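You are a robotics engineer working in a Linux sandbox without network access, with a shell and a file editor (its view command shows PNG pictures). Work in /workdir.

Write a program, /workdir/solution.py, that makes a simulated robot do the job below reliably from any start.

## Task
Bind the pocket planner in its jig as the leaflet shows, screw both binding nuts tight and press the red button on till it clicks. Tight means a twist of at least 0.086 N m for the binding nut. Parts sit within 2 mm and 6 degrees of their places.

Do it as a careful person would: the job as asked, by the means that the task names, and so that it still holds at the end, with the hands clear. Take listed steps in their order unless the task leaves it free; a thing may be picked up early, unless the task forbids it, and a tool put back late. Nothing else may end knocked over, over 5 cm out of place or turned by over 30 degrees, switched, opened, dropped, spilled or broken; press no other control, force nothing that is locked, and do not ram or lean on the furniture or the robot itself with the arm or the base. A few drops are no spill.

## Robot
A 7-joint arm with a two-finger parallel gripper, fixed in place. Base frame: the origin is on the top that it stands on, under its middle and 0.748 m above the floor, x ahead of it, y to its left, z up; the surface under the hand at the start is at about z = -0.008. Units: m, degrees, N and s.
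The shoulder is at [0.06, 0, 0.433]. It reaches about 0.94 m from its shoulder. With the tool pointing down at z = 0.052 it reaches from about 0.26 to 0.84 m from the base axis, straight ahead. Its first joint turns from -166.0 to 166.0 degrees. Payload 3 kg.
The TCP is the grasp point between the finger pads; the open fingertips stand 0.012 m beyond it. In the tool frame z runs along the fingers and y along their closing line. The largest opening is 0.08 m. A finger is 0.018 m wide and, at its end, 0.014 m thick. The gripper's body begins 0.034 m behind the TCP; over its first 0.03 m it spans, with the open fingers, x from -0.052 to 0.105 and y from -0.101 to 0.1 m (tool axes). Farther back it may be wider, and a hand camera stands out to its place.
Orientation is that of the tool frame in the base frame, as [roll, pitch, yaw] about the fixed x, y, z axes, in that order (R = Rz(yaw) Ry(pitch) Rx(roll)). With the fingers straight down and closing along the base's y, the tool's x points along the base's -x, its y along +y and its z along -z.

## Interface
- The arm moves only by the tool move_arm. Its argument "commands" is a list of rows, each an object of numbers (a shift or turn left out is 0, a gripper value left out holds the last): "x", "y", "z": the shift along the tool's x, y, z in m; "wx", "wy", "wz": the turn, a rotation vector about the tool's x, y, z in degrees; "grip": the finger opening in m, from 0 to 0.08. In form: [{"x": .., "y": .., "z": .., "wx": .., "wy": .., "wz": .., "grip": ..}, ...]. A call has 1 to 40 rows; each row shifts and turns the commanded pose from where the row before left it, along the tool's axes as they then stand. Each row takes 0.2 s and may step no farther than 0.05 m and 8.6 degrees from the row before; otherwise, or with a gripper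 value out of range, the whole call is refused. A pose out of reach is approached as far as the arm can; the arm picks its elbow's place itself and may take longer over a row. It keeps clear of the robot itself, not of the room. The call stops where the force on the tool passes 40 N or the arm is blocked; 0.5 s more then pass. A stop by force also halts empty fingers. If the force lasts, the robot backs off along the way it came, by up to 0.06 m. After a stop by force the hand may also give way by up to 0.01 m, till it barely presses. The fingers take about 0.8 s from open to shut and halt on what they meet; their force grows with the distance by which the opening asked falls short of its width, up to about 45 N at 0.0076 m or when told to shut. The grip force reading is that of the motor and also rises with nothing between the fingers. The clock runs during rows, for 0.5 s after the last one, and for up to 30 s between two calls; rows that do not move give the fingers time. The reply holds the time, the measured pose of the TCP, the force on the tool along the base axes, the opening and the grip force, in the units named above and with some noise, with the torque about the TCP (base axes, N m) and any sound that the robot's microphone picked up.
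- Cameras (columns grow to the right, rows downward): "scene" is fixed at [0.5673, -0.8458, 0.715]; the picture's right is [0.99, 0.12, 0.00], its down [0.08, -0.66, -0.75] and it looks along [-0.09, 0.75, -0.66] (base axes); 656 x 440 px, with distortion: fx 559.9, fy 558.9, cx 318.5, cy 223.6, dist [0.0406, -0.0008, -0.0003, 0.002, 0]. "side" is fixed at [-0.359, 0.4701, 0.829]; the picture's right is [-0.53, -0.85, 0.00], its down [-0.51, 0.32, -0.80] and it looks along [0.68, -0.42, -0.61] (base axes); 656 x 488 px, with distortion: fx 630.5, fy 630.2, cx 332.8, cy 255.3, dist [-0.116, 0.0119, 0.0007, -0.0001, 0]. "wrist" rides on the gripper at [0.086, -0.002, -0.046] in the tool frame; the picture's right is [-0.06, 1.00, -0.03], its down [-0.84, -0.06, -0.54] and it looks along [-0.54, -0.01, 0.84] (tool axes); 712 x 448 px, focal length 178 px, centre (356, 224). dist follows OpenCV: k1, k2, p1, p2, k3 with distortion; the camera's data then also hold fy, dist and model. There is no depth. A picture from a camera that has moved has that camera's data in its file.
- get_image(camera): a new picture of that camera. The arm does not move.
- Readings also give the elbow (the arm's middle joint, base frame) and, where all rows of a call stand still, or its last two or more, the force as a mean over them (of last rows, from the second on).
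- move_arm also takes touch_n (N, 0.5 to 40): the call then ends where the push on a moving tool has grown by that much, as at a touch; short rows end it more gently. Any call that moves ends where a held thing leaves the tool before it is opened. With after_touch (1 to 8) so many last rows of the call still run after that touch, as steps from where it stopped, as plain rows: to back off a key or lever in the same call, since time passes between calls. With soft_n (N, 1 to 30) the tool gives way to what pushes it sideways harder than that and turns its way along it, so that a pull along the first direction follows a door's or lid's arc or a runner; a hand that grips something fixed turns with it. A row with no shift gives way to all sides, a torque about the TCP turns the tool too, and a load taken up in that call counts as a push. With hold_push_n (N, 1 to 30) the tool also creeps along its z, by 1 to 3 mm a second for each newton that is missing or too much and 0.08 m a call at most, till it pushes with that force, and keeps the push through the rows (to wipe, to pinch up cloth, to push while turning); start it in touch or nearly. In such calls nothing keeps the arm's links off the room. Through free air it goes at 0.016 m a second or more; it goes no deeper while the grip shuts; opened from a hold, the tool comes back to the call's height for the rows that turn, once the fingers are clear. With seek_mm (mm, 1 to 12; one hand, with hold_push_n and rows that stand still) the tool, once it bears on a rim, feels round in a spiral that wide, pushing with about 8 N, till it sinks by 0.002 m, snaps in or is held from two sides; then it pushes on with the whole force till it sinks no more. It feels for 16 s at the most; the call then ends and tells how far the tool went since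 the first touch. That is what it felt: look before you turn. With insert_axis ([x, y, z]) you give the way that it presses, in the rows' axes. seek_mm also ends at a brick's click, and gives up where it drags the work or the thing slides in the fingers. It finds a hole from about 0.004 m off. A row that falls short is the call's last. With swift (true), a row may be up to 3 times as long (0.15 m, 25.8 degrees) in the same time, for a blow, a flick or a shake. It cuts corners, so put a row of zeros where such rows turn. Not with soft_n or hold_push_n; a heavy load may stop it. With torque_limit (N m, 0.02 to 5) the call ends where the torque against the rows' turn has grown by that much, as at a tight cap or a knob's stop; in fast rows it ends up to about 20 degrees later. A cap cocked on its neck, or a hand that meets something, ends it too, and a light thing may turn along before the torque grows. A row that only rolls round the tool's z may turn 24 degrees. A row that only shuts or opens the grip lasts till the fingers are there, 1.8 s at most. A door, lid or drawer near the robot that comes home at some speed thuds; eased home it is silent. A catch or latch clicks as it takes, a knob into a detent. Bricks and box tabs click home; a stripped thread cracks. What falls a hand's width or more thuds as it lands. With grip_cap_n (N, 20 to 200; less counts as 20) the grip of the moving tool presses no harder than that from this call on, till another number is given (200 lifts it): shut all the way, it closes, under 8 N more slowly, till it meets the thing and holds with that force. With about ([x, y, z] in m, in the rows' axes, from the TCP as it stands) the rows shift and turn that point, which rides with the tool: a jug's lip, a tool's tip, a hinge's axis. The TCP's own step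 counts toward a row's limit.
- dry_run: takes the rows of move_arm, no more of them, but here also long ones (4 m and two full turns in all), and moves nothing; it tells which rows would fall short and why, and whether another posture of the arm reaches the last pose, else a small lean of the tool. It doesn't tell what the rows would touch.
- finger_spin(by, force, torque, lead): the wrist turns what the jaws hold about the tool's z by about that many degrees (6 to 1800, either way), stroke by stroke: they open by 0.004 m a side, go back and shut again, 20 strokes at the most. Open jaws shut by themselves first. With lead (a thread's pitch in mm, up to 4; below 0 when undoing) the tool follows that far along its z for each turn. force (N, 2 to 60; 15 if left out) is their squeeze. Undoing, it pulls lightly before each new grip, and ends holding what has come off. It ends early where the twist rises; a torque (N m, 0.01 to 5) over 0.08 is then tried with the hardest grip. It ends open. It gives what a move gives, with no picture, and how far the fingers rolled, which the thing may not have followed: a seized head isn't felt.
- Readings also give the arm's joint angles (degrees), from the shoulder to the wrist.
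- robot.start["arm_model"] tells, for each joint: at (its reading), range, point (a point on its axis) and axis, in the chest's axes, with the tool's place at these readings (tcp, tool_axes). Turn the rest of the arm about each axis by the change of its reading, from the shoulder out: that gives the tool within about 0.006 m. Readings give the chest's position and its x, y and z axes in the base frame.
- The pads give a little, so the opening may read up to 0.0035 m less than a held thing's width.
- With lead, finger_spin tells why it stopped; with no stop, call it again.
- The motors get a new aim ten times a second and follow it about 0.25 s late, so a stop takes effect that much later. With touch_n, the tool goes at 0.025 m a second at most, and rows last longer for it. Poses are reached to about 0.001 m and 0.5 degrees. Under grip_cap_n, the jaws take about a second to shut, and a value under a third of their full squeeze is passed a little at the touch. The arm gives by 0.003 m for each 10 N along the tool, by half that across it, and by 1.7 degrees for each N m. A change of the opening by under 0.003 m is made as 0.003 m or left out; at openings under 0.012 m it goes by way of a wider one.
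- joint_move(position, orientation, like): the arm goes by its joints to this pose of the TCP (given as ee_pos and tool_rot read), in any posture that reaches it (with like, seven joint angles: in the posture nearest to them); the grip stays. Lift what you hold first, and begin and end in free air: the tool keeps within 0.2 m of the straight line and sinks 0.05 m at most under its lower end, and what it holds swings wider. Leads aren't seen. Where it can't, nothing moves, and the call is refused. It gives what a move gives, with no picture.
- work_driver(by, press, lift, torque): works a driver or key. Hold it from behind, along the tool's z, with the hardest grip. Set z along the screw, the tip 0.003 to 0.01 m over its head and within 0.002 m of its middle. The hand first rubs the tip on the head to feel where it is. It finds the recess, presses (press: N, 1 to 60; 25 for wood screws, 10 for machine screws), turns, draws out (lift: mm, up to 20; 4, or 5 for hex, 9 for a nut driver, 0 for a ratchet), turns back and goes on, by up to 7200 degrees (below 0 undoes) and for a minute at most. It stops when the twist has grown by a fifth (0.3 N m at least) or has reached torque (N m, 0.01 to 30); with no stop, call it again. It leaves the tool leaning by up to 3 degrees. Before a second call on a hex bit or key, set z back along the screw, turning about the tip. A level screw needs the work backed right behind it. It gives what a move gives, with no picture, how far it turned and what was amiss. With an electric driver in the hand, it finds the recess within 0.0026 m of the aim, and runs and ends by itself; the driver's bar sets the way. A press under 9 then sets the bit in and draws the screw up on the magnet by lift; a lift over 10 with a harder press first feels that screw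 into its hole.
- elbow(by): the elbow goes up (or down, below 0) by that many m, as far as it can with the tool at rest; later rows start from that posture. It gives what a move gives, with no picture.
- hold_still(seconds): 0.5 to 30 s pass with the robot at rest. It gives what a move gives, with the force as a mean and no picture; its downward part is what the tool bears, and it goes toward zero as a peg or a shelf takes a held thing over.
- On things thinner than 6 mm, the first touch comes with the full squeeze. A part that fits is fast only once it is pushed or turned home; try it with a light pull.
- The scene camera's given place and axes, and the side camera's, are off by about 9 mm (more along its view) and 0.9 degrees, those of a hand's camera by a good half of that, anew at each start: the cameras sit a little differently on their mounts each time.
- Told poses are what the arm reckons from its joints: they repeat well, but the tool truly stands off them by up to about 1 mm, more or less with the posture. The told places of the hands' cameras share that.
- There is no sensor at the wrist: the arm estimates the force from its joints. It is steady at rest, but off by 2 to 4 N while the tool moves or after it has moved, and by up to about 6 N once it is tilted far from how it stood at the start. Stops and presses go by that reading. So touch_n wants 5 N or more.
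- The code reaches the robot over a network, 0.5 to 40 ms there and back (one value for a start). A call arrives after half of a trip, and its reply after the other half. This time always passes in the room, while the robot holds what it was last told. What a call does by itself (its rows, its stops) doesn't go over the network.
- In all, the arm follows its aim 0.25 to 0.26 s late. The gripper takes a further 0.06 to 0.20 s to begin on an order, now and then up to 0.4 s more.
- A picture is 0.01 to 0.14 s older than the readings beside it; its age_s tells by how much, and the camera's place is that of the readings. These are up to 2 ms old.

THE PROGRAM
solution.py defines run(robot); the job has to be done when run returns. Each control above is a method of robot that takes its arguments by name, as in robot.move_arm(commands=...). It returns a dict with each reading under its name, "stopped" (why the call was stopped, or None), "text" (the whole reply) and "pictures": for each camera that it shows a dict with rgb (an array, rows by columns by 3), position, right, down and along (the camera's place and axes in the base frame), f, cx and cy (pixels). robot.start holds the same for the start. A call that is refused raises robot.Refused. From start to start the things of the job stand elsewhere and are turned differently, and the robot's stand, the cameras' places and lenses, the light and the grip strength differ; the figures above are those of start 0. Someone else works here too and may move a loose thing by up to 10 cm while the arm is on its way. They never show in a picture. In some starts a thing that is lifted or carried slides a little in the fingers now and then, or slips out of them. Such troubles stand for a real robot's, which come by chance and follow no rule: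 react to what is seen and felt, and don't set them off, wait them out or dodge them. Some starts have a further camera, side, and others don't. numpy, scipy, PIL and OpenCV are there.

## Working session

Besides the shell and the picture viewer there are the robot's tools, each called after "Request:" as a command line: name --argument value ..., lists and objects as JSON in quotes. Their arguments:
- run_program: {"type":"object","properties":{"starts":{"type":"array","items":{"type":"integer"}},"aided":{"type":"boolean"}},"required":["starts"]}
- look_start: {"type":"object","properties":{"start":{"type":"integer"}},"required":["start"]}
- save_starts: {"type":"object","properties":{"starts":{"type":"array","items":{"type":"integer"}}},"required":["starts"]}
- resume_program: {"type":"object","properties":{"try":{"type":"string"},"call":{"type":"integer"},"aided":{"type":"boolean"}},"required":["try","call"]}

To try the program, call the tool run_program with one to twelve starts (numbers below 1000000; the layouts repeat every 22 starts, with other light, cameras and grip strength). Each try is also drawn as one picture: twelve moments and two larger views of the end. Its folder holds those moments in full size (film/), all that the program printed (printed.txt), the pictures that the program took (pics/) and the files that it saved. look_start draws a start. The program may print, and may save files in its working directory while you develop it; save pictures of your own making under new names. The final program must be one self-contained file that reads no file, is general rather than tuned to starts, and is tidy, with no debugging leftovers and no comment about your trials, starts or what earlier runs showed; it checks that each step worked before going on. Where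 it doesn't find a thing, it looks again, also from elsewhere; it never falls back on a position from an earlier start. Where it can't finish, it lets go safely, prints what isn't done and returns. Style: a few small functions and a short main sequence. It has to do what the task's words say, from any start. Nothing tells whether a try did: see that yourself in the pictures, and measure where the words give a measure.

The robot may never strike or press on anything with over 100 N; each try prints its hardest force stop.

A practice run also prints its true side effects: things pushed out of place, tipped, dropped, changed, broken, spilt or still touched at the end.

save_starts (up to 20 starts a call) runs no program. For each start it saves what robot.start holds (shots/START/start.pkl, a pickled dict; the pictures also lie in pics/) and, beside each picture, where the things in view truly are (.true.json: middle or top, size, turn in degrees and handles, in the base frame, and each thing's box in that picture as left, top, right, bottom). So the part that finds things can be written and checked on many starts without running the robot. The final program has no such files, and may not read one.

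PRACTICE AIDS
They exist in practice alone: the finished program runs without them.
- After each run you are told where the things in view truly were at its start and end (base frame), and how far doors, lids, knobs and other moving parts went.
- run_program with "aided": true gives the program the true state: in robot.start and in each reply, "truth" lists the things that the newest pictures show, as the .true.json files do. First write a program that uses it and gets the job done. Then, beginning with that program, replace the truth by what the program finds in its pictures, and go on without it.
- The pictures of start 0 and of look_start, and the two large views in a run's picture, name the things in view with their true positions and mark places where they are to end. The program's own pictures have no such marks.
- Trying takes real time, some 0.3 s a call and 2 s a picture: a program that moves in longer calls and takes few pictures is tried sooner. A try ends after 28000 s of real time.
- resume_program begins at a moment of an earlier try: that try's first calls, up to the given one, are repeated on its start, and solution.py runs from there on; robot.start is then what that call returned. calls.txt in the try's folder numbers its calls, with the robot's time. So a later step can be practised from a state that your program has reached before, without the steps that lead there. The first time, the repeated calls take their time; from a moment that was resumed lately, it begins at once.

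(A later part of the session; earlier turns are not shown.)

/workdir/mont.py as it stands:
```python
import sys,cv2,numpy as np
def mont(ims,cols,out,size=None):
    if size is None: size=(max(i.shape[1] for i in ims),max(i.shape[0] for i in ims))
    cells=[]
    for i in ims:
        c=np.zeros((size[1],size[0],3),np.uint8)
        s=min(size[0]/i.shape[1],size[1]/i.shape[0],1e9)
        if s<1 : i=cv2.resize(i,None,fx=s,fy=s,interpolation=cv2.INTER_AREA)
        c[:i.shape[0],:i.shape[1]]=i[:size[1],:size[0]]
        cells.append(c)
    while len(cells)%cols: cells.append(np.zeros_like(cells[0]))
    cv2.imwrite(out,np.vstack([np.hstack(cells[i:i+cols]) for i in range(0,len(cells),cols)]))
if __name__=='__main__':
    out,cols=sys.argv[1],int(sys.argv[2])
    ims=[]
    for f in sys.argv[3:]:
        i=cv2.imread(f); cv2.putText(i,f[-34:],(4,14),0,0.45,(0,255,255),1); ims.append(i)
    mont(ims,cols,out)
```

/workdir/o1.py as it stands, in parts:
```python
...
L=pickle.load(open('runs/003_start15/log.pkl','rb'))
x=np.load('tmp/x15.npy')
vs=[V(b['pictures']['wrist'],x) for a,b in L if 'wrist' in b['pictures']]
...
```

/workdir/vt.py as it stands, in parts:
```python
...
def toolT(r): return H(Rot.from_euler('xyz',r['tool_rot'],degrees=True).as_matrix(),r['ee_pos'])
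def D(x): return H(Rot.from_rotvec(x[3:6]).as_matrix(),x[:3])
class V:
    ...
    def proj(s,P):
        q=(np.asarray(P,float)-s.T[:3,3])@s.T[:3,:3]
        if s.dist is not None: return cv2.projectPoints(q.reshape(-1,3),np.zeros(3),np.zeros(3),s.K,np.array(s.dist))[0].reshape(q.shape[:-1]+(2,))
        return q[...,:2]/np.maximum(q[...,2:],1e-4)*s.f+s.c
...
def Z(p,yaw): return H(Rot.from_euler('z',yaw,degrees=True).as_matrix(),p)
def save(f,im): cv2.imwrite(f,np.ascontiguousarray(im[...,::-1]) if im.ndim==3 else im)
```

View /workdir/tmp/a.png

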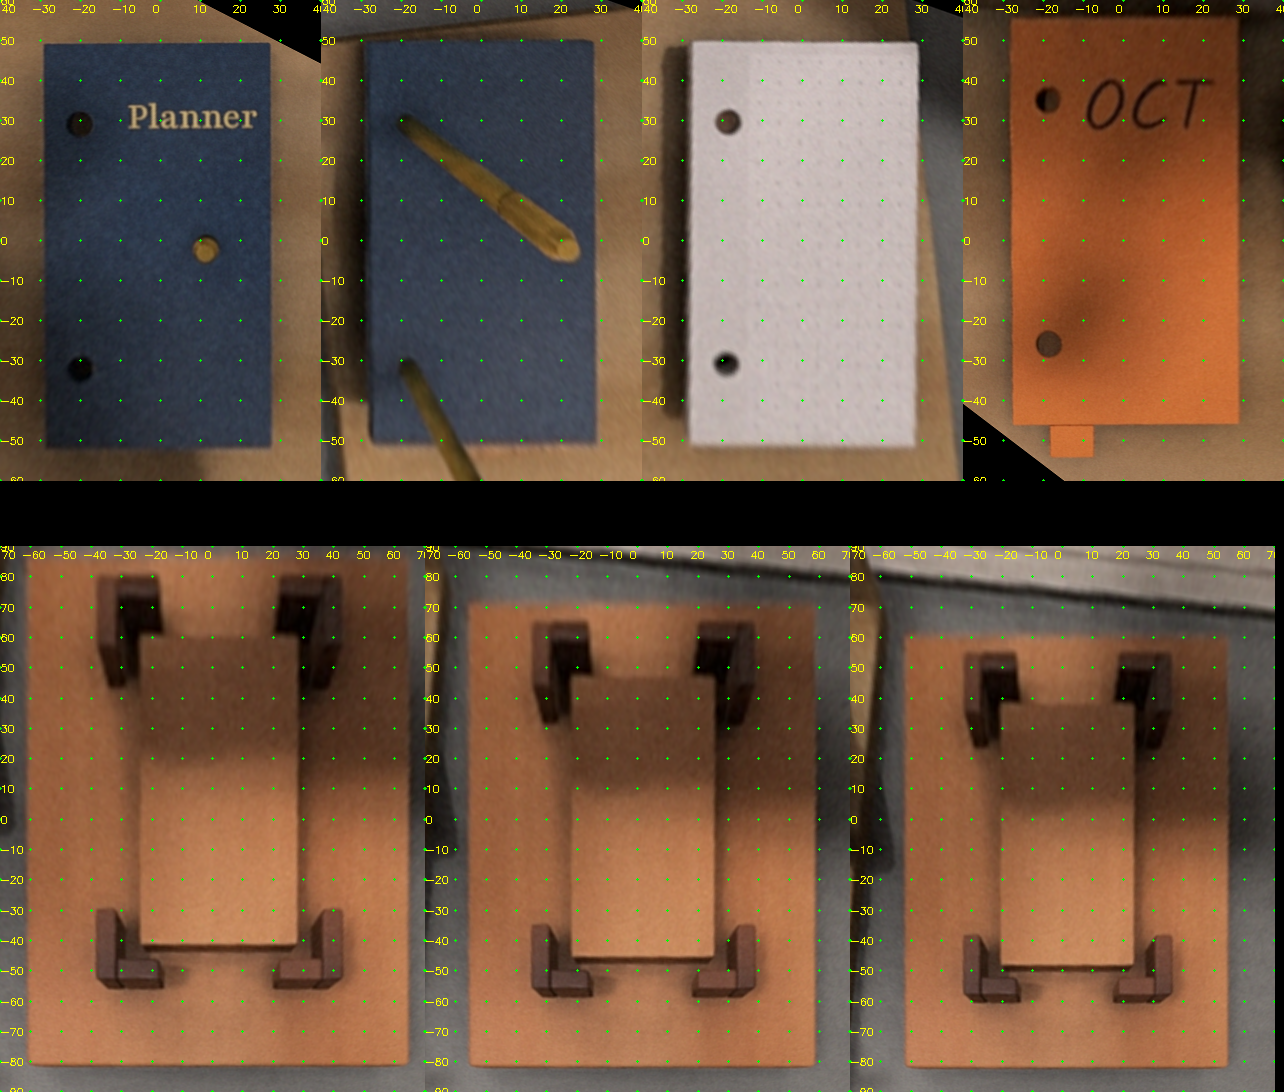

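```bash
cd /workdir && cat > exp_base.py <<'E'
import numpy as np, pickle
from scipy.spatial.transform import Rotation as Rot
np.set_printoptions(suppress=True,linewidth=200)
LOG=[]
def pose(r): return np.array(r['ee_pos']), Rot.from_euler('xyz',r['tool_rot'],degrees=True).as_matrix()
def down(yaw,lean=0,roll=0):
    c,s=np.cos(np.radians(yaw)),np.sin(np.radians(yaw))
    return np.array([[c,s,0],[s,-c,0],[0,0,-1.]])@Rot.from_euler('yx',[lean,roll],degrees=True).as_matrix()
class A:
    def __init__(s,robot):
        s.r=robot; s.last=robot.start; s.p,s.R=pose(s.last); s.truth=robot.start.get('truth')
    def rep(s,tag):
        q,Q=pose(s.last)
        print(tag,np.round((q-s.p)*1e3,1),np.round(Rot.from_matrix(s.R.T@Q).as_rotvec(degrees=True),1),s.last['stopped'],'F',s.last['ft_force'],'op',s.last['opening'],s.last['gripper_force'],'t',s.last['clock'])
    def go(s,p,R=None,still=0,step=.04,quiet=False,**k):
        R=s.R if R is None else R
        p=np.array(p); w=Rot.from_matrix(s.R.T@R).as_rotvec(degrees=True)
        n=int(max(1,np.ceil(np.linalg.norm(p-s.p)/step),np.ceil(np.linalg.norm(w)/8)))
        rows=[];Rc=s.R
        for i in range(n):
            d=Rc.T@(p-s.p)/n
            rows.append(dict(x=d[0],y=d[1],z=d[2],wx=w[0]/n,wy=w[1]/n,wz=w[2]/n))
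            Rc=Rc@Rot.from_rotvec(w/n,degrees=True).as_matrix()
        s.last=s.r.move_arm(commands=rows+[dict(x=0)]*still,**k); s.p,s.R=p,R
        if not quiet: s.rep('go%d'%n)
    def grip(s,w,**k):
        s.last=s.r.move_arm(commands=[dict(grip=w)],**k); s.rep('grip %.4f'%w)
    def hold(s,t=.5):
        s.last=s.r.hold_still(seconds=t); s.rep(' hold')
    def pic(s,cam='wrist',tag=''):
        r=s.r.get_image(camera=cam); s.truth=r.get('truth')
        LOG.append((s.last,r,tag))
    def g(s,n,near=None):
        c=[t for t in s.truth if t['name']==n] or [t for t in s.r.start['truth'] if t['name']==n]
        near=s.p if near is None else near
        return min(c,key=lambda t:np.linalg.norm(np.array(t['centre'])-near))
E
cat exp_base.py > solution.py; cat >> solution.py <<'E'
def run(robot):
    a=A(robot)
    j=a.g('binding jig'); c=np.array(j['centre']); y0=j['yaw']-90
    a.go(c+[0,0,.06],down(y0))
    for i in range(4): a.hold()
    a.go(c+[0,0,.04],down(y0-20))
    for i in range(3): a.hold()
    for d in ([.0005,0,0],[.0005,0,0],[-.0005,0,0],[-.0005,0,0],[0,.0003,0],[0,-.0003,0],[0,0,.0005],[0,0,-.0005],[0,0,.01],[0,0,-.01]):
        a.go(a.p+d); print('    ',d,a.last['ee_pos'])
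    a.go(c+[0,0,.1],down(y0,20),still=3);a.pic()
    j=a.g('binding jig'); c=np.array(j['centre']); print(j)
    for dy,h,lean,back,side in [(0,.06,30,-.05,0),(0,.06,10,-.04,.05),(0,.06,10,-.04,-.05),(0,.05,0,.03,0),(-45,.05,0,.02,0),(-90,.05,0,.02,0),(-90,.06,30,-.05,0),(-150,.08,20,-.04,0),(0,.08,20,-.02,0),(45,.05,0,.02,0),(90,.06,0,.02,0),(90,.06,30,-.05,0)]:
        R0=down(y0+dy); a.go(c+[0,0,h]+back*R0[:,0]+side*R0[:,1],down(y0+dy,lean),still=3); a.pic(tag='jig')
    a.go(c+[0,0,.1],down(y0))
    for n in ('page block','orange divider'):
        t=a.g(n,c); p=np.array(t['centre']); yaw=t['yaw']-90
        if np.cos(np.radians(yaw-y0))<0: yaw+=180
        R=down(yaw)
        a.go(p+[0,0,.07]-.04*R[:,0],R,still=3); a.pic(tag=n)
        t=a.g(n,p); p=np.array(t['centre'])
        if n=='page block':
            for w in (.06,.04,.02,0,.08):
                a.grip(w); a.hold(); a.pic(tag='fingers')
        a.grip(.068)
        a.go(p+[0,0,.03],R,still=3); a.pic(tag=n)
        a.go(p+[0,0,.008],R,still=3); a.pic(tag=n)
        a.go(p+[0,0,-.008],R,step=.002,touch_n=5); print(a.last['text']); a.p=np.array(a.last['ee_pos']); a.hold()
        a.go(p+[0,0,.008],R,still=3)
        a.grip(0,grip_cap_n=20); a.hold(); a.pic(tag='held '+n)
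        a.go(p+[0,0,.06],R,still=3); a.pic(tag='held '+n)
        a.go(p+[0,0,.0085],R,still=3); a.grip(.068)
        a.go(p+[0,0,.08],R)
    a.pic('scene');a.pic('side')
    pickle.dump(LOG,open('log.pkl','wb'))
E
```

```text
(no output)
```

Request:
run_program --starts '[15]' --aided true

```text
start 15: the program ran to its end; ended at 96 s after 99 calls; force stops 0; side effects: none; picture: runs/004_start15/film.png
truly, at the start (base frame, m): binding jig middle [0.535, -0.038, 0.017], turned -42.0 degrees; back cover middle [0.349, -0.036, 0.038], turned 126.0 degrees; page block middle [0.34, 0.224, 0.018], turned 121.0 degrees; pink divider middle [0.628, -0.329, 0.017], turned 151.0 degrees; page block middle [0.408, 0.155, 0.018], turned 150.0 degrees; purple divider middle [0.552, -0.272, 0.017], turned 120.0 degrees; page block middle [0.699, -0.378, 0.018], turned 136.0 degrees; green divider middle [0.794, -0.269, 0.017], turned -7.0 degrees; page block middle [0.236, 0.123, 0.018], turned 126.0 degrees; yellow divider middle [0.712, -0.208, 0.017], turned -23.0 degrees; page block middle [0.475, 0.079, 0.018], turned 147.0 degrees; orange divider middle [0.648, -0.154, 0.017], turned -36.0 degrees; front cover middle [0.296, 0.049, 0.02], turned 134.0 degrees; binding nut middle [0.372, -0.132, 0.013], turned -25.0 degrees; binding nut middle [0.418, -0.204, 0.013], turned 103.0 degrees; cover button middle [0.395, -0.161, 0.012], turned -90.0 degrees
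truly, at the end (base frame, m): binding jig middle [0.535, -0.038, 0.017], turned -42.0 degrees; back cover middle [0.349, -0.036, 0.038], turned 126.0 degrees; page block middle [0.34, 0.224, 0.018], turned 121.0 degrees; pink divider middle [0.628, -0.329, 0.017], turned 151.0 degrees; page block middle [0.408, 0.155, 0.018], turned 150.0 degrees; purple divider middle [0.552, -0.272, 0.017], turned 120.0 degrees; page block middle [0.699, -0.378, 0.018], turned 136.0 degrees; green divider middle [0.794, -0.269, 0.017], turned -7.0 degrees; page block middle [0.236, 0.123, 0.018], turned 126.0 degrees; yellow divider middle [0.712, -0.208, 0.017], turned -23.0 degrees; page block middle [0.475, 0.079, 0.018], turned 147.0 degrees; orange divider middle [0.647, -0.154, 0.017], turned -36.0 degrees; front cover middle [0.296, 0.049, 0.02], turned 134.0 degrees; binding nut middle [0.372, -0.132, 0.013], turned -25.0 degrees; binding nut middle [0.418, -0.204, 0.013], turned 103.0 degrees; cover button middle [0.395, -0.161, 0.012], turned -90.0 degrees
 hold [ 0.  -0.1  0. ] [-0.   0.2  0.3] None F [0.6, 1.6, 0.0] op 0.0678 0.1 t 70.0
go1 [-0.8  0.1  0. ] [-0.1  0.2  0.3] None F [-0.1, 1.9, -0.5] op 0.0678 0.2 t 71.3
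grip 0.0000 [-0.8  0.1  0. ] [-0.1  0.2  0.3] None F [0.0, 2.0, -0.4] op 0.058 18.0 t 72.4
 hold [-0.8  0.1  0. ] [-0.1  0.2  0.3] None F [0.0, 1.9, -0.4] op 0.058 17.8 t 73.4
go2 [-0.8 -0.1 -0.3] [-0.1  0.2  0.3] None F [-0.3, 2.2, 0.6] op 0.058 18.5 t 75.0
go2 [-0.5  0.1 -0.5] [-0.1  0.2  0.3] None F [0.2, 0.2, 0.1] op 0.058 17.9 t 76.5
grip 0.0680 [-0.5  0.1 -0.6] [-0.1  0.2  0.3] None F [0.1, 0.3, 0.0] op 0.0678 0.1 t 77.5
go2 [-0.8 -0.5  0.3] [-0.1  0.2  0.3] None F [-0.4, 1.4, -0.1] op 0.0678 0.1 t 78.4
go8 [-0.9 -0.4 -0.6] [-0.1  0.   0. ] None F [1.1, 1.3, -0.5] op 0.0678 0.0 t 81.1
grip 0.0680 [-0.9 -0.4 -0.5] [-0.1  0.   0. ] None F [1.1, 1.4, -0.6] op 0.0678 0.1 t 81.8
go2 [-0.7 -0.7 -0.5] [-0.1  0.   0. ] None F [0.6, 0.8, 0.7] op 0.0678 0.0 t 83.4
go1 [-1.  -0.4 -0.9] [-0.1  0.   0. ] None F [-0.5, 0.6, 0.3] op 0.0678 0.0 t 84.7
go8 [-0.5 -0.9 11. ] [-0.1  0.   0. ] stopped in row 5: the force on the tool changed by as much as was asked; the commanded pose now lies on the row's line, as far along as the tool got F [0.1, 0.3, 1.2] op 0.0678 0.0 t 86.3
clock: 86.3
ee_pos: [0.6475, -0.1549, 0.02]
tool_rot: [179.9, 0.0, -126.0]
ft_force: [0.1, 0.3, 1.2]
wrist_torque: [-0.05, 0.28, -0.16]
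opening: 0.0678
gripper_force: 0.0
joint angles: [-0.8, 54.9, -12.3, 104.1, 25.7, 23.8, -85.8]
elbow: [0.365, -0.022, 0.549]
joints allow a turn about the tool's z of: [220.0, -170.0]
chest position: [-0.0001, 0.0001, 0.4331]
chest axes: [[1.0, 0.0, 0.0], [0.0, 1.0, 0.0], [0.0, 0.0, 1.0]]
stopped in row 5: the force on the tool changed by as much as was asked; the commanded pose now lies on the row's line, as far along as the tool got
 hold [0. 0. 0.] [-0.1  0.   0. ] None F [0.3, 0.1, 0.8] op 0.068 0.1 t 87.3
go1 [-0.5  0.4  0.3] [-0.1  0.   0. ] None F [0.7, 0.6, 0.0] op 0.0678 0.2 t 88.7
grip 0.0000 [-0.5  0.4  0.2] [-0.1  0.   0. ] None F [0.7, 0.6, 0.1] op 0.0575 18.6 t 90.0
 hold [-0.5  0.4  0.2] [-0.1  0.   0. ] None F [0.7, 0.6, 0.1] op 0.0575 18.4 t 91.0
go2 [-0.4  0.5  0. ] [-0.1  0.   0. ] None F [-0.5, 1.2, 1.3] op 0.0575 18.5 t 92.6
go2 [-0.7  0.7 -0.3] [-0.1  0.   0. ] None F [0.5, 0.7, -0.4] op 0.0575 17.7 t 94.1
grip 0.0680 [-0.7  0.7 -0.3] [-0.1  0.   0. ] None F [0.5, 0.7, -0.2] op 0.0676 0.0 t 95.0
go2 [-0.3  0.4 -0.2] [-0.1  0.   0. ] None F [0.5, 1.5, -0.5] op 0.0676 0.2 t 96.0
```

```bash
cd /workdir; d=$(ls -d runs/* | tail -1); echo $d; grep -v -e chest -e elbow -e 'joint angles' $d/printed.txt | cut -c1-260
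```

```text
runs/004_start15
go7 [0.3 0.1 0.1] [-0.1  0.4 -0.2] None F [0.8, 1.6, 0.1] op 0.08 0.0 t 1.9
 hold [0.  0.  0.1] [ 0.   0.2 -0. ] None F [0.4, 1.5, -0.9] op 0.08 0.0 t 3.0
 hold [0.  0.  0.1] [ 0.   0.2 -0. ] None F [0.3, 1.4, -0.9] op 0.08 0.0 t 4.0
 hold [0.  0.  0.1] [ 0.   0.2 -0. ] None F [0.4, 1.5, -0.9] op 0.08 0.1 t 5.0
 hold [0.  0.  0.1] [ 0.   0.2 -0. ] None F [0.4, 1.5, -0.9] op 0.08 0.1 t 6.0
go3 [ 0.5 -0.7  0.2] [ 0.1 -0.2  0.2] None F [-0.1, 1.6, 1.1] op 0.08 0.0 t 7.2
 hold [ 0.4 -0.2  0.3] [ 0.1 -0.2 -0.1] None F [-0.1, 1.6, 1.0] op 0.08 0.0 t 8.2
 hold [ 0.3 -0.3  0.3] [ 0.1 -0.2 -0.1] None F [-0.2, 1.5, 1.0] op 0.08 0.0 t 9.2
 hold [ 0.4 -0.3  0.3] [ 0.1 -0.2 -0.1] None F [-0.2, 1.5, 1.0] op 0.08 0.1 t 10.2
go1 [-0.2 -0.2  0.3] [ 0.1 -0.2 -0.1] None F [-0.1, 1.5, 0.9] op 0.08 0.1 t 10.9
     [0.0005, 0, 0] [0.5353, -0.0382, 0.0573]
go1 [-0.6 -0.3  0.3] [ 0.1 -0.2 -0.1] None F [-0.1, 1.4, 1.0] op 0.08 0.0 t 11.7
     [0.0005, 0, 0] [0.5354, -0.0383, 0.0573]
go1 [-0.2 -0.2  0.3] [ 0.1 -0.2 -0.1] None F [-0.2, 1.5, 1.0] op 0.08 0.0 t 12.4
     [-0.0005, 0, 0] [0.5353, -0.0382, 0.0573]
go1 [ 0.4 -0.2  0.3] [ 0.1 -0.2 -0.1] None F [-0.1, 1.5, 1.0] op 0.08 0.0 t 13.1
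     [-0.0005, 0, 0] [0.5354, -0.0382, 0.0573]
go1 [ 0.3 -0.5  0.3] [ 0.1 -0.2 -0.1] None F [-0.1, 1.5, 1.0] op 0.08 0.0 t 13.8
     [0, 0.0003, 0] [0.5353, -0.0382, 0.0573]
go1 [ 0.4 -0.3  0.3] [ 0.1 -0.2 -0.1] None F [-0.1, 1.5, 1.0] op 0.08 0.0 t 14.6
     [0, -0.0003, 0] [0.5354, -0.0383, 0.0573]
go1 [ 0.3 -0.3 -0.2] [ 0.1 -0.2 -0.1] None F [-0.2, 1.4, 1.0] op 0.08 0.1 t 15.3
     [0, 0, 0.0005] [0.5353, -0.0383, 0.0573]
go1 [ 0.4 -0.3  0.3] [ 0.1 -0.2 -0.1] None F [-0.2, 1.4, 0.9] op 0.08 0.0 t 16.0
     [0, 0, -0.0005] [0.5354, -0.0383, 0.0573]
go1 [ 0.3 -0.1  0.5] [ 0.1 -0.2 -0.1] None F [0.3, 1.5, -0.1] op 0.08 0.0 t 16.7
     [0, 0, 0.01] [0.5353, -0.0381, 0.0675]
go1 [ 0.5 -0.2  0.4] [ 0.1 -0.2  0. ] None F [-0.2, 0.2, 1.3] op 0.08 0.1 t 17.4
     [0, 0, -0.01] [0.5355, -0.0382, 0.0574]
go4 [ 0.1 -0.5  0.5] [-0.   0.1  0.1] None F [0.3, 0.1, 0.3] op 0.08 0.0 t 19.4
{'name': 'binding jig', 'centre': [0.535, -0.038, 0.017], 'size': [0.125, 0.167, 0.034], 'yaw': -42.0, 'tilt': 0, 'foot_top_z': [-0.001, 0.034]}
go2 [-0.1 -0.6  0. ] [ 0.  -0.1 -0.1] None F [1.3, -0.9, -0.2] op 0.08 0.1 t 20.9
go3 [ 0.3 -0.6 -0.1] [ 0.1  0.2 -0.1] None F [0.6, 0.3, -0.6] op 0.08 0.1 t 22.7
go3 [-0.  -0.1 -0.2] [ 0.1  0.2 -0.1] None F [0.0, 0.6, -0.1] op 0.08 0.0 t 24.4
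go3 [-0.2 -0.5  0.5] [ 0.1 -0.1 -0.1] None F [0.9, 0.9, -0.8] op 0.08 0.0 t 26.2
go6 [ 0.1 -0.5  0.1] [-0.1 -0.   0.1] None F [0.3, 1.2, 0.5] op 0.08 0.0 t 28.5
go6 [-0.5  0.2 -0.1] [ 0.1  0.2 -0. ] None F [1.5, 0.8, 0.8] op 0.08 0.1 t 30.9
go4 [-0.2 -0.1  0. ] [-0.  -0.1  0.1] None F [0.4, 0.5, -1.0] op 0.08 0.0 t 32.8
go8 [-1.  -0.1  0.1] [-0.2 -0.   0.2] None F [0.1, 0.7, -0.3] op 0.08 0.1 t 35.6
go19 [-0.6 -0.2  0. ] [0.1 0.  0.2] None F [1.9, -0.1, -0.6] op 0.08 0.0 t 40.5
go7 [-0.5  0.1  0. ] [-0.1 -0.   0. ] None F [0.8, 1.1, 0.1] op 0.08 0.1 t 43.1
go6 [-1.3 -0.1  0.5] [-0.   0.2  0.3] None F [0.4, -0.6, -0.2] op 0.08 0.1 t 45.5
go4 [-0.7  0.   0.6] [-0.  -0.1  0.1] None F [1.2, 1.2, -0.3] op 0.08 0.1 t 47.4
go12 [-0.4  0.2  0.6] [ 0.  -0.2  0.2] None F [0.0, 1.3, 0.1] op 0.08 0.1 t 50.4
go4 [-1.   0.5  0.3] [-0.1  0.2  0.3] None F [0.4, 1.2, 0.0] op 0.08 0.1 t 52.3
grip 0.0600 [-0.9  0.5  0.3] [-0.1  0.2  0.3] None F [0.3, 1.2, 0.0] op 0.0601 0.1 t 53.2
 hold [-0.9  0.5  0.3] [-0.1  0.2  0.3] None F [0.4, 1.2, -0.1] op 0.0601 0.0 t 54.3
grip 0.0400 [-0.9  0.5  0.3] [-0.1  0.2  0.3] None F [0.4, 1.1, 0.0] op 0.0399 0.1 t 55.4
 hold [-0.9  0.5  0.3] [-0.1  0.2  0.3] None F [0.4, 1.1, 0.0] op 0.0399 0.0 t 56.4
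grip 0.0200 [-0.9  0.5  0.3] [-0.1  0.2  0.3] None F [0.4, 1.1, -0.1] op 0.0199 0.1 t 57.4
 hold [-0.9  0.5  0.3] [-0.1  0.2  0.3] None F [0.4, 1.1, -0.1] op 0.0199 0.2 t 58.4
grip 0.0000 [-0.9  0.5  0.3] [-0.1  0.2  0.3] None F [0.3, 1.2, -0.1] op 0.0 18.2 t 59.6
 hold [-0.9  0.5  0.3] [-0.1  0.2  0.3] None F [0.4, 1.1, 0.0] op 0.0 18.1 t 60.6
grip 0.0800 [-0.9  0.5  0.3] [-0.1  0.2  0.3] None F [0.5, 1.1, 0.0] op 0.0798 0.0 t 62.1
 hold [-0.9  0.5  0.3] [-0.1  0.2  0.3] None F [0.4, 1.1, 0.0] op 0.0798 0.0 t 63.2
grip 0.0680 [-0.9  0.5  0.3] [-0.1  0.2  0.3] None F [0.4, 1.1, 0.0] op 0.0678 0.0 t 64.3
go2 [-0.8  0.3  1. ] [-0.1  0.2  0.3] None F [1.3, 1.4, -0.4] op 0.0678 0.1 t 65.8
go1 [-1.1 -0.1  0.4] [-0.1  0.2  0.3] None F [-0.3, 1.1, 0.0] op 0.0678 0.0 t 67.2
go8 [-0.2  0.3 10.3] [-0.   0.2  0.3] stopped in row 6: the force on the tool changed by as much as was asked; the commanded pose now lies on the row's line, as far along as the tool got F [0.5, 1.6, 0.3] op 0.0678 0.0 t 68.9
clock: 68.9
ee_pos: [0.4748, 0.0793, 0.0203]
tool_rot: [180.0, -0.2, -123.3]
ft_force: [0.5, 1.6, 0.3]
wrist_torque: [-0.08, 0.38, -0.03]
opening: 0.0678
gripper_force: 0.0
joints allow a turn about the tool's z of: [220.0, -220.0]
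stopped in row 6: the force on the tool changed by as much as was asked; the commanded pose now lies on the row's line, as far along as the tool got
 hold [ 0.  -0.1  0. ] [-0.   0.2  0.3] None F [0.6, 1.6, 0.0] op 0.0678 0.1 t 70.0
go1 [-0.8  0.1  0. ] [-0.1  0.2  0.3] None F [-0.1, 1.9, -0.5] op 0.0678 0.2 t 71.3
grip 0.0000 [-0.8  0.1  0. ] [-0.1  0.2  0.3] None F [0.0, 2.0, -0.4] op 0.058 18.0 t 72.4
 hold [-0.8  0.1  0. ] [-0.1  0.2  0.3] None F [0.0, 1.9, -0.4] op 0.058 17.8 t 73.4
go2 [-0.8 -0.1 -0.3] [-0.1  0.2  0.3] None F [-0.3, 2.2, 0.6] op 0.058 18.5 t 75.0
go2 [-0.5  0.1 -0.5] [-0.1  0.2  0.3] None F [0.2, 0.2, 0.1] op 0.058 17.9 t 76.5
grip 0.0680 [-0.5  0.1 -0.6] [-0.1  0.2  0.3] None F [0.1, 0.3, 0.0] op 0.0678 0.1 t 77.5
go2 [-0.8 -0.5  0.3] [-0.1  0.2  0.3] None F [-0.4, 1.4, -0.1] op 0.0678 0.1 t 78.4
go8 [-0.9 -0.4 -0.6] [-0.1  0.   0. ] None F [1.1, 1.3, -0.5] op 0.0678 0.0 t 81.1
grip 0.0680 [-0.9 -0.4 -0.5] [-0.1  0.   0. ] None F [1.1, 1.4, -0.6] op 0.0678 0.1 t 81.8
go2 [-0.7 -0.7 -0.5] [-0.1  0.   0. ] None F [0.6, 0.8, 0.7] op 0.0678 0.0 t 83.4
go1 [-1.  -0.4 -0.9] [-0.1  0.   0. ] None F [-0.5, 0.6, 0.3] op 0.0678 0.0 t 84.7
go8 [-0.5 -0.9 11. ] [-0.1  0.   0. ] stopped in row 5: the force on the tool changed by as much as was asked; the commanded pose now lies on the row's line, as far along as the tool got F [0.1, 0.3, 1.2] op 0.0678 0.0 t 86.3
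clock: 86.3
ee_pos: [0.6475, -0.1549, 0.02]
tool_rot: [179.9, 0.0, -126.0]
ft_force: [0.1, 0.3, 1.2]
wrist_torque: [-0.05, 0.28, -0.16]
opening: 0.0678
gripper_force: 0.0
joints allow a turn about the tool's z of: [220.0, -170.0]
stopped in row 5: the force on the tool changed by as much as was asked; the commanded pose now lies on the row's line, as far along as the tool got
 hold [0. 0. 0.] [-0.1  0.   0. ] None F [0.3, 0.1, 0.8] op 0.068 0.1 t 87.3
go1 [-0.5  0.4  0.3] [-0.1  0.   0. ] None F [0.7, 0.6, 0.0] op 0.0678 0.2 t 88.7
grip 0.0000 [-0.5  0.4  0.2] [-0.1  0.   0. ] None F [0.7, 0.6, 0.1] op 0.0575 18.6 t 90.0
 hold [-0.5  0.4  0.2] [-0.1  0.   0. ] None F [0.7, 0.6, 0.1] op 0.0575 18.4 t 91.0
go2 [-0.4  0.5  0. ] [-0.1  0.   0. ] None F [-0.5, 1.2, 1.3] op 0.0575 18.5 t 92.6
go2 [-0.7  0.7 -0.3] [-0.1  0.   0. ] None F [0.5, 0.7, -0.4] op 0.0575 17.7 t 94.1
grip 0.0680 [-0.7  0.7 -0.3] [-0.1  0.   0. ] None F [0.5, 0.7, -0.2] op 0.0676 0.0 t 95.0
go2 [-0.3  0.4 -0.2] [-0.1  0.   0. ] None F [0.5, 1.5, -0.5] op 0.0676 0.2 t 96.0
```

```bash
cd /workdir && cat > o2.py <<'E'
from vt import *
from mont import mont
L=pickle.load(open('runs/004_start15/log.pkl','rb'))
print([(i,l[2]) for i,l in enumerate(L)])
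im=lambda i:L[i][1]['pictures']['wrist']['rgb'][...,::-1]
c=lambda i:cv2.resize(im(i)[220:444,178:534],None,fx=2,fy=2,interpolation=cv2.INTER_CUBIC)
mont([im(19),im(22),im(27),c(15),c(17),im(1)],2,'tmp/a.png')
E
python3 o2.py
```

```text
[(0, ''), (1, 'jig'), (2, 'jig'), (3, 'jig'), (4, 'jig'), (5, 'jig'), (6, 'jig'), (7, 'jig'), (8, 'jig'), (9, 'jig'), (10, 'jig'), (11, 'jig'), (12, 'jig'), (13, 'page block'), (14, 'fingers'), (15, 'fingers'), (16, 'fingers'), (17, 'fingers'), (18, 'fingers'), (19, 'page block'), (20, 'page block'), (21, 'held page block'), (22, 'held page block'), (23, 'orange divider'), (24, 'orange divider'), (25, 'orange divider'), (26, 'held orange divider'), (27, 'held orange divider'), (28, ''), (29, '')]
```

View /workdir/tmp/a.png

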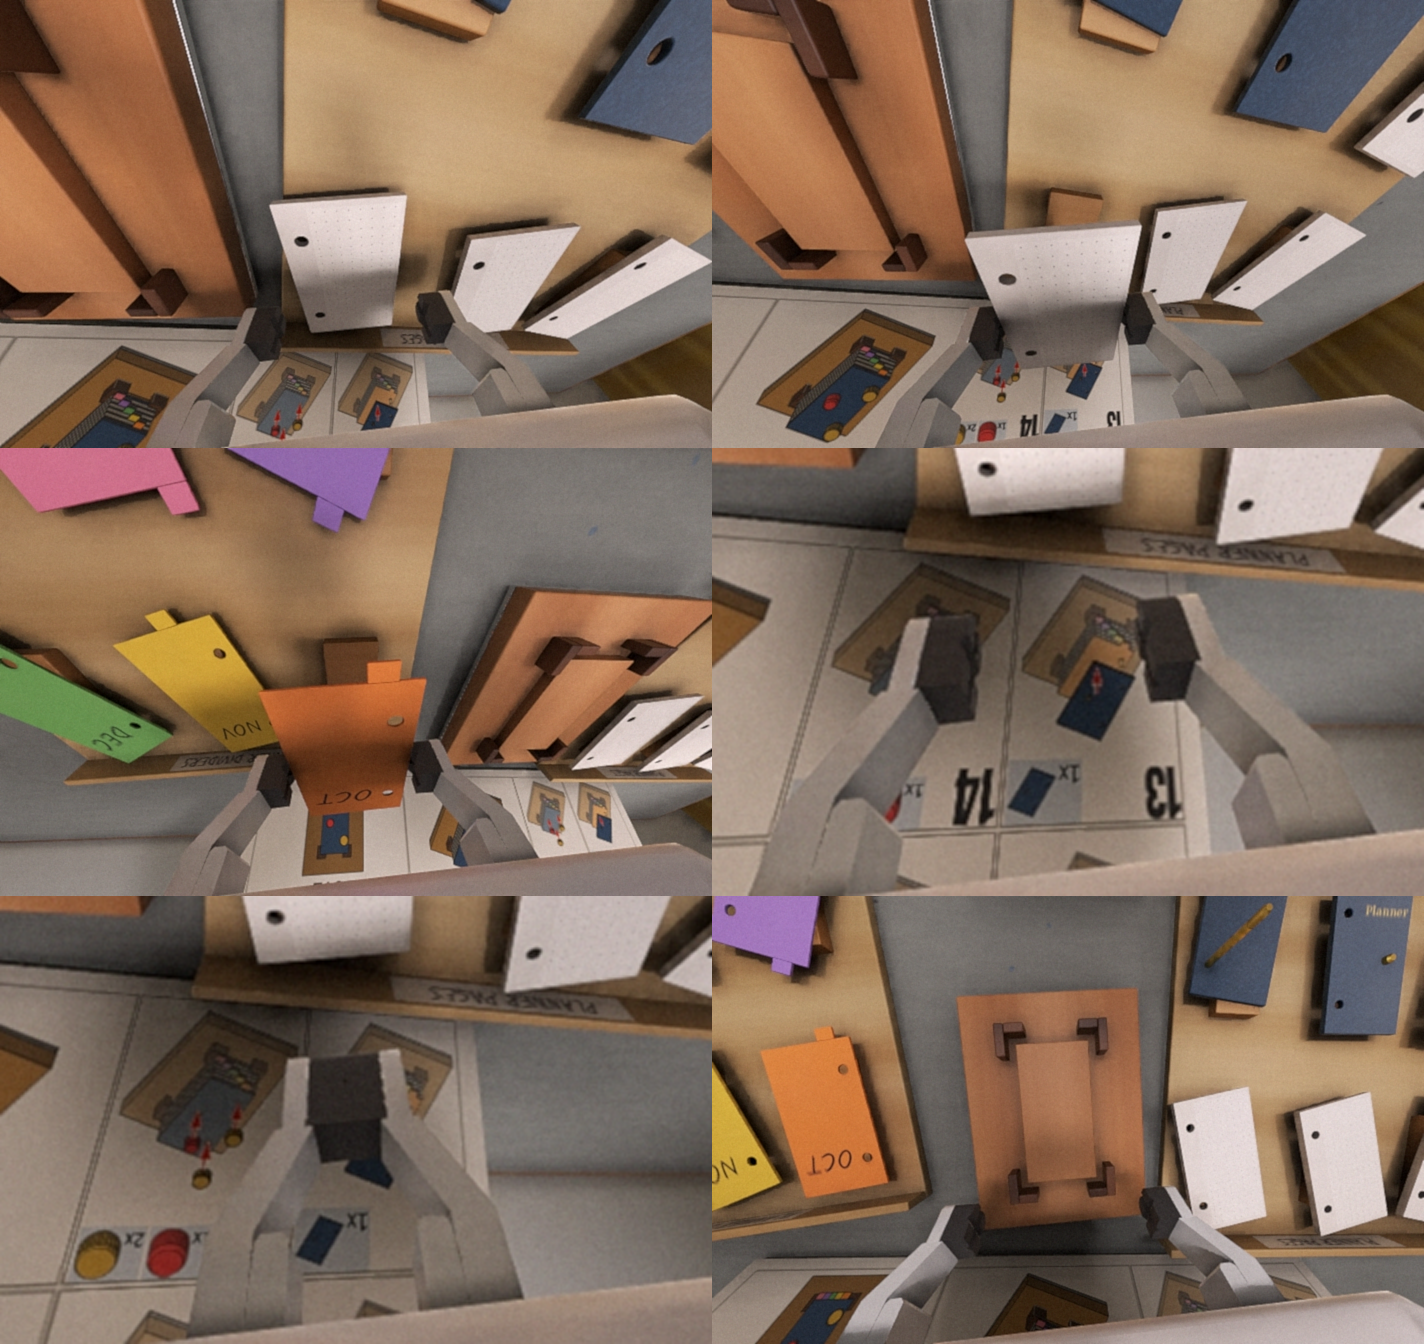

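```bash
cd /workdir && cat > ef.py <<'E'
from vt import *
def seg(a,b,step=2.,trim=1.):
    a,b=np.array(a,float),np.array(b,float);L=np.linalg.norm(b-a);t=(b-a)/L
    n=step if isinstance(step,int) else max(2,int(L/step))
    u=np.linspace(trim,L-trim,n)[:,None]
    return np.c_[a+u*t,np.tile(t,(n,1))]
def rim(x0,x1,y0,y1,z,nx,ny,trim=1.):
    c=[(x0,y0,z),(x1,y0,z),(x1,y1,z),(x0,y1,z)]
    return np.vstack([seg(c[i],c[(i+1)%4],(nx,ny)[i%2],trim) for i in range(4)])
def ring(x,y,z,r,n=16):
    a=np.arange(n)*2*np.pi/n
    return np.c_[x+r*np.cos(a),y+r*np.sin(a),z+0*a,-np.sin(a),np.cos(a),0*a]
def hidden(P,eye,boxes):
    d=eye-P; d=np.where(abs(d)<1e-9,1e-9,d); h=np.zeros(len(P),bool)
    for lo,hi in boxes:
        a,b=(np.array(lo)-P)/d,(np.array(hi)-P)/d
        t0,t1=np.minimum(a,b).max(1),np.maximum(a,b).min(1)
        h|=(t1>np.maximum(t0,.004))&(t0<1)
    return h
def search(v,P,T,reach,thr=3):
    if not hasattr(v,'img'): v.img=cv2.GaussianBlur(v.rgb.astype(np.float32),(0,0),.6)
    uv=v.proj(P);t=v.proj(P+T*1e-4)-uv;t/=np.linalg.norm(t,axis=1,keepdims=True)+1e-12;n=np.c_[-t[:,1],t[:,0]]
    u=np.arange(-reach-1,reach+1.01,.5)
    pr=0
    for k in(-1,0,1):
        m=(uv[:,None]+n[:,None]*u[None,:,None]+k*t[:,None]).astype(np.float32)
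        pr=pr+cv2.remap(v.img,m[...,0],m[...,1],cv2.INTER_CUBIC)/3
    g=np.linalg.norm(pr[:,2:]-pr[:,:-2],axis=2)
    a,b,c=g[:,:-2],g[:,1:-1],g[:,2:];uu=u[2:-2]
    sc=np.where((b>=a)&(b>c)&(b>thr),np.sqrt(b)*np.exp(-.5*(uu/reach)**2),0)
    k=sc.argmax(1);i=np.arange(len(k))
    off=uu[k]+.25*(a[i,k]-c[i,k])/np.minimum(a[i,k]-2*b[i,k]+c[i,k],-1e-6)
    h,w=v.rgb.shape[:2];m=reach+3
    ok=(sc.max(1)>0)&(uv[:,0]>m)&(uv[:,0]<w-m)&(uv[:,1]>m)&(uv[:,1]<h-m)
    return uv+n*off[:,None],n,ok
def draw(v,Ps,k=2,col=(0,255,0),im=None):
    if im is None: im=cv2.resize(v.rgb[...,::-1],None,fx=k,fy=k,interpolation=cv2.INTER_CUBIC)
    for u in v.proj(Ps):
        if abs(u).max()<3000: cv2.circle(im,tuple(np.round(((u+.5)*k-.5)*16).astype(int)),12,col,-1,cv2.LINE_AA,4)
    return im
E
cat > m1.py <<'E'
from ef import *
L=pickle.load(open('runs/004_start15/log.pkl','rb'))
x0=np.load('tmp/x15.npy')
vs=[V(l[1]['pictures']['wrist'],x0) for l in L[:13]]
tools=[toolT(l[0]) for l in L[:13]]
names='x y z yaw s bw bedw bedl zbed zg gx gy gt glx gly bias'.split()
p0=np.array([535,-38,18,-42,1.046,60,24,46,8,15,28.6,50.6,5,17,38,0.])
def model(p):
    d=dict(zip(names,p));g=lambda k:d[k]
    E=[rim(-g('bw'),g('bw'),-80,80,0,40,50),rim(-g('bedw'),g('bedw'),-g('bedl'),g('bedl'),g('zbed'),16,30)]
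    B=[((-g('bedw'),-g('bedl'),0),(g('bedw'),g('bedl'),g('zbed')))]
    for sx in(1,-1):
        for sy in(1,-1):
            for xs,ys,nx,ny in(((g('gx'),g('gx')+g('gt')),(g('gly'),g('gy')+g('gt')),3,10),((g('glx'),g('gx')),(g('gy'),g('gy')+g('gt')),8,3)):
                xs=sorted(sx*np.array(xs));ys=sorted(sy*np.array(ys))
                E.append(rim(*xs,*ys,g('zg'),nx,ny));B.append(((xs[0],ys[0],0),(xs[1],ys[1],g('zg'))))
    E=np.vstack(E);T=Z(p[:3]/1e3,p[3]);k=g('s')/1e3
    return E,B,T,k,E[:,:3]*k@T[:3,:3].T+T[:3,3]
def run(p,x,free,perview):
  dv=np.zeros((len(vs),6))
  for reach in(5,3,2,1.5,1.5):
    E,B,T,k,P=model(p);obs=[]
    for v,tl,e in zip(vs,tools,dv):
        v.T=v.T0@D(x)@D(e)
        q,n,ok=search(v,P,E[:,3:]@T[:3,:3].T,reach)
        ok&=~hidden(E[:,:3],(v.T[:3,3]-T[:3,3])@T[:3,:3]/k,B)
        loc=lambda a:(a-tl[:3,3])@tl[:3,:3]*1e3
        ok&=~hidden(loc(P),loc(v.T[:3,3]),[((-12,37,-60),(12,70,14)),((-12,-70,-60),(12,-37,14))])
        obs.append((q[ok],n[ok],ok))
    def res(z):
        pp=p.copy();pp[free]=z[6:6+len(free)];P=model(pp)[4];r=[]
        e=z[6+len(free):].reshape(-1,6) if perview else dv
        for v,(q,n,ok),ee in zip(vs,obs,e):
            v.T=v.T0@D(z[:6]/1e3)@D(ee/1e3);r.append(((v.proj(P[ok])-q)*n).sum(1)+pp[-1])
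        return np.concatenate(r+[np.repeat((e*[1,1,1,.3,.3,.3]).ravel()*.1,4)])
    r=least_squares(res,np.r_[x*1e3,p[free],dv.ravel()*1e3 if perview else []],loss='cauchy',f_scale=.3,max_nfev=12)
    x=r.x[:6]/1e3;p=p.copy();p[free]=r.x[6:6+len(free)]
    if perview: dv=r.x[6+len(free):].reshape(-1,6)/1e3
  print(x[:3]*1e3,np.degrees(x[3:]),np.median(abs(r.fun)),len(r.fun));print({a:round(float(b),3) for a,b in zip(names,p)})
  if perview: print(np.round(np.c_[dv[:,:3]*1e3,np.degrees(dv[:,3:])],2))
  return p,x,obs
p,x,obs=run(p0,x0,list(range(16)),False)
np.save('tmp/x15b.npy',x)
p,x,obs=run(p,x,list(range(16)),True)
cv2.imwrite('tmp/a.png',np.vstack([draw(vs[i],model(p)[4][obs[i][2]],3)[0:900,300:1900] for i in (4,6)]))
E
time python3 m1.py
```

```text
[2.4727 0.1479 1.9993] [ 0.2857 -0.6034  0.1537] 0.2460748929519282 5770
{'x': 534.927, 'y': -38.102, 'z': 19.291, 'yaw': -42.058, 's': 1.036, 'bw': 59.854, 'bedw': 22.775, 'bedl': 44.88, 'zbed': 8.339, 'zg': 13.286, 'gx': 29.327, 'gy': 51.462, 'gt': 5.142, 'glx': 17.168, 'gly': 37.406, 'bias': 0.289}
[2.2415 0.5421 1.9016] [ 0.3428 -0.5147  0.0034] 0.18168515936679505 5766
{'x': 534.936, 'y': -38.006, 'z': 19.756, 'yaw': -41.877, 's': 1.034, 'bw': 59.841, 'bedw': 22.755, 'bedl': 44.89, 'zbed': 8.35, 'zg': 13.29, 'gx': 29.363, 'gy': 51.475, 'gt': 5.088, 'glx': 17.139, 'gly': 37.516, 'bias': 0.325}
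[[-0.23  0.02 -0.28 -0.    0.1   0.01]
 [ 0.19 -0.02 -0.03 -0.   -0.   -0.  ]
 [-0.22 -0.08 -0.19 -0.05  0.03  0.13]
 [ 0.47  0.43 -0.03  0.01 -0.09 -0.15]
 [-0.04 -0.22  0.3  -0.19 -0.01 -0.01]
 [-0.48 -0.4   0.05 -0.13  0.07 -0.03]
 [ 0.14  0.52  0.28  0.12 -0.08  0.15]
 [ 0.08 -0.15  0.19  0.1   0.02  0.06]
 [-0.2  -0.28 -0.03 -0.   -0.01  0.06]
 [ 0.01  0.52 -0.26  0.2   0.04 -0.  ]
 [ 0.21 -0.45  0.16 -0.21 -0.06 -0.09]
 [-0.1   0.02  0.04  0.02  0.04 -0.09]
 [ 0.17  0.1  -0.21  0.13 -0.05 -0.02]]
real	0m9.686s
user	0m17.661s
sys	0m0.160s
```

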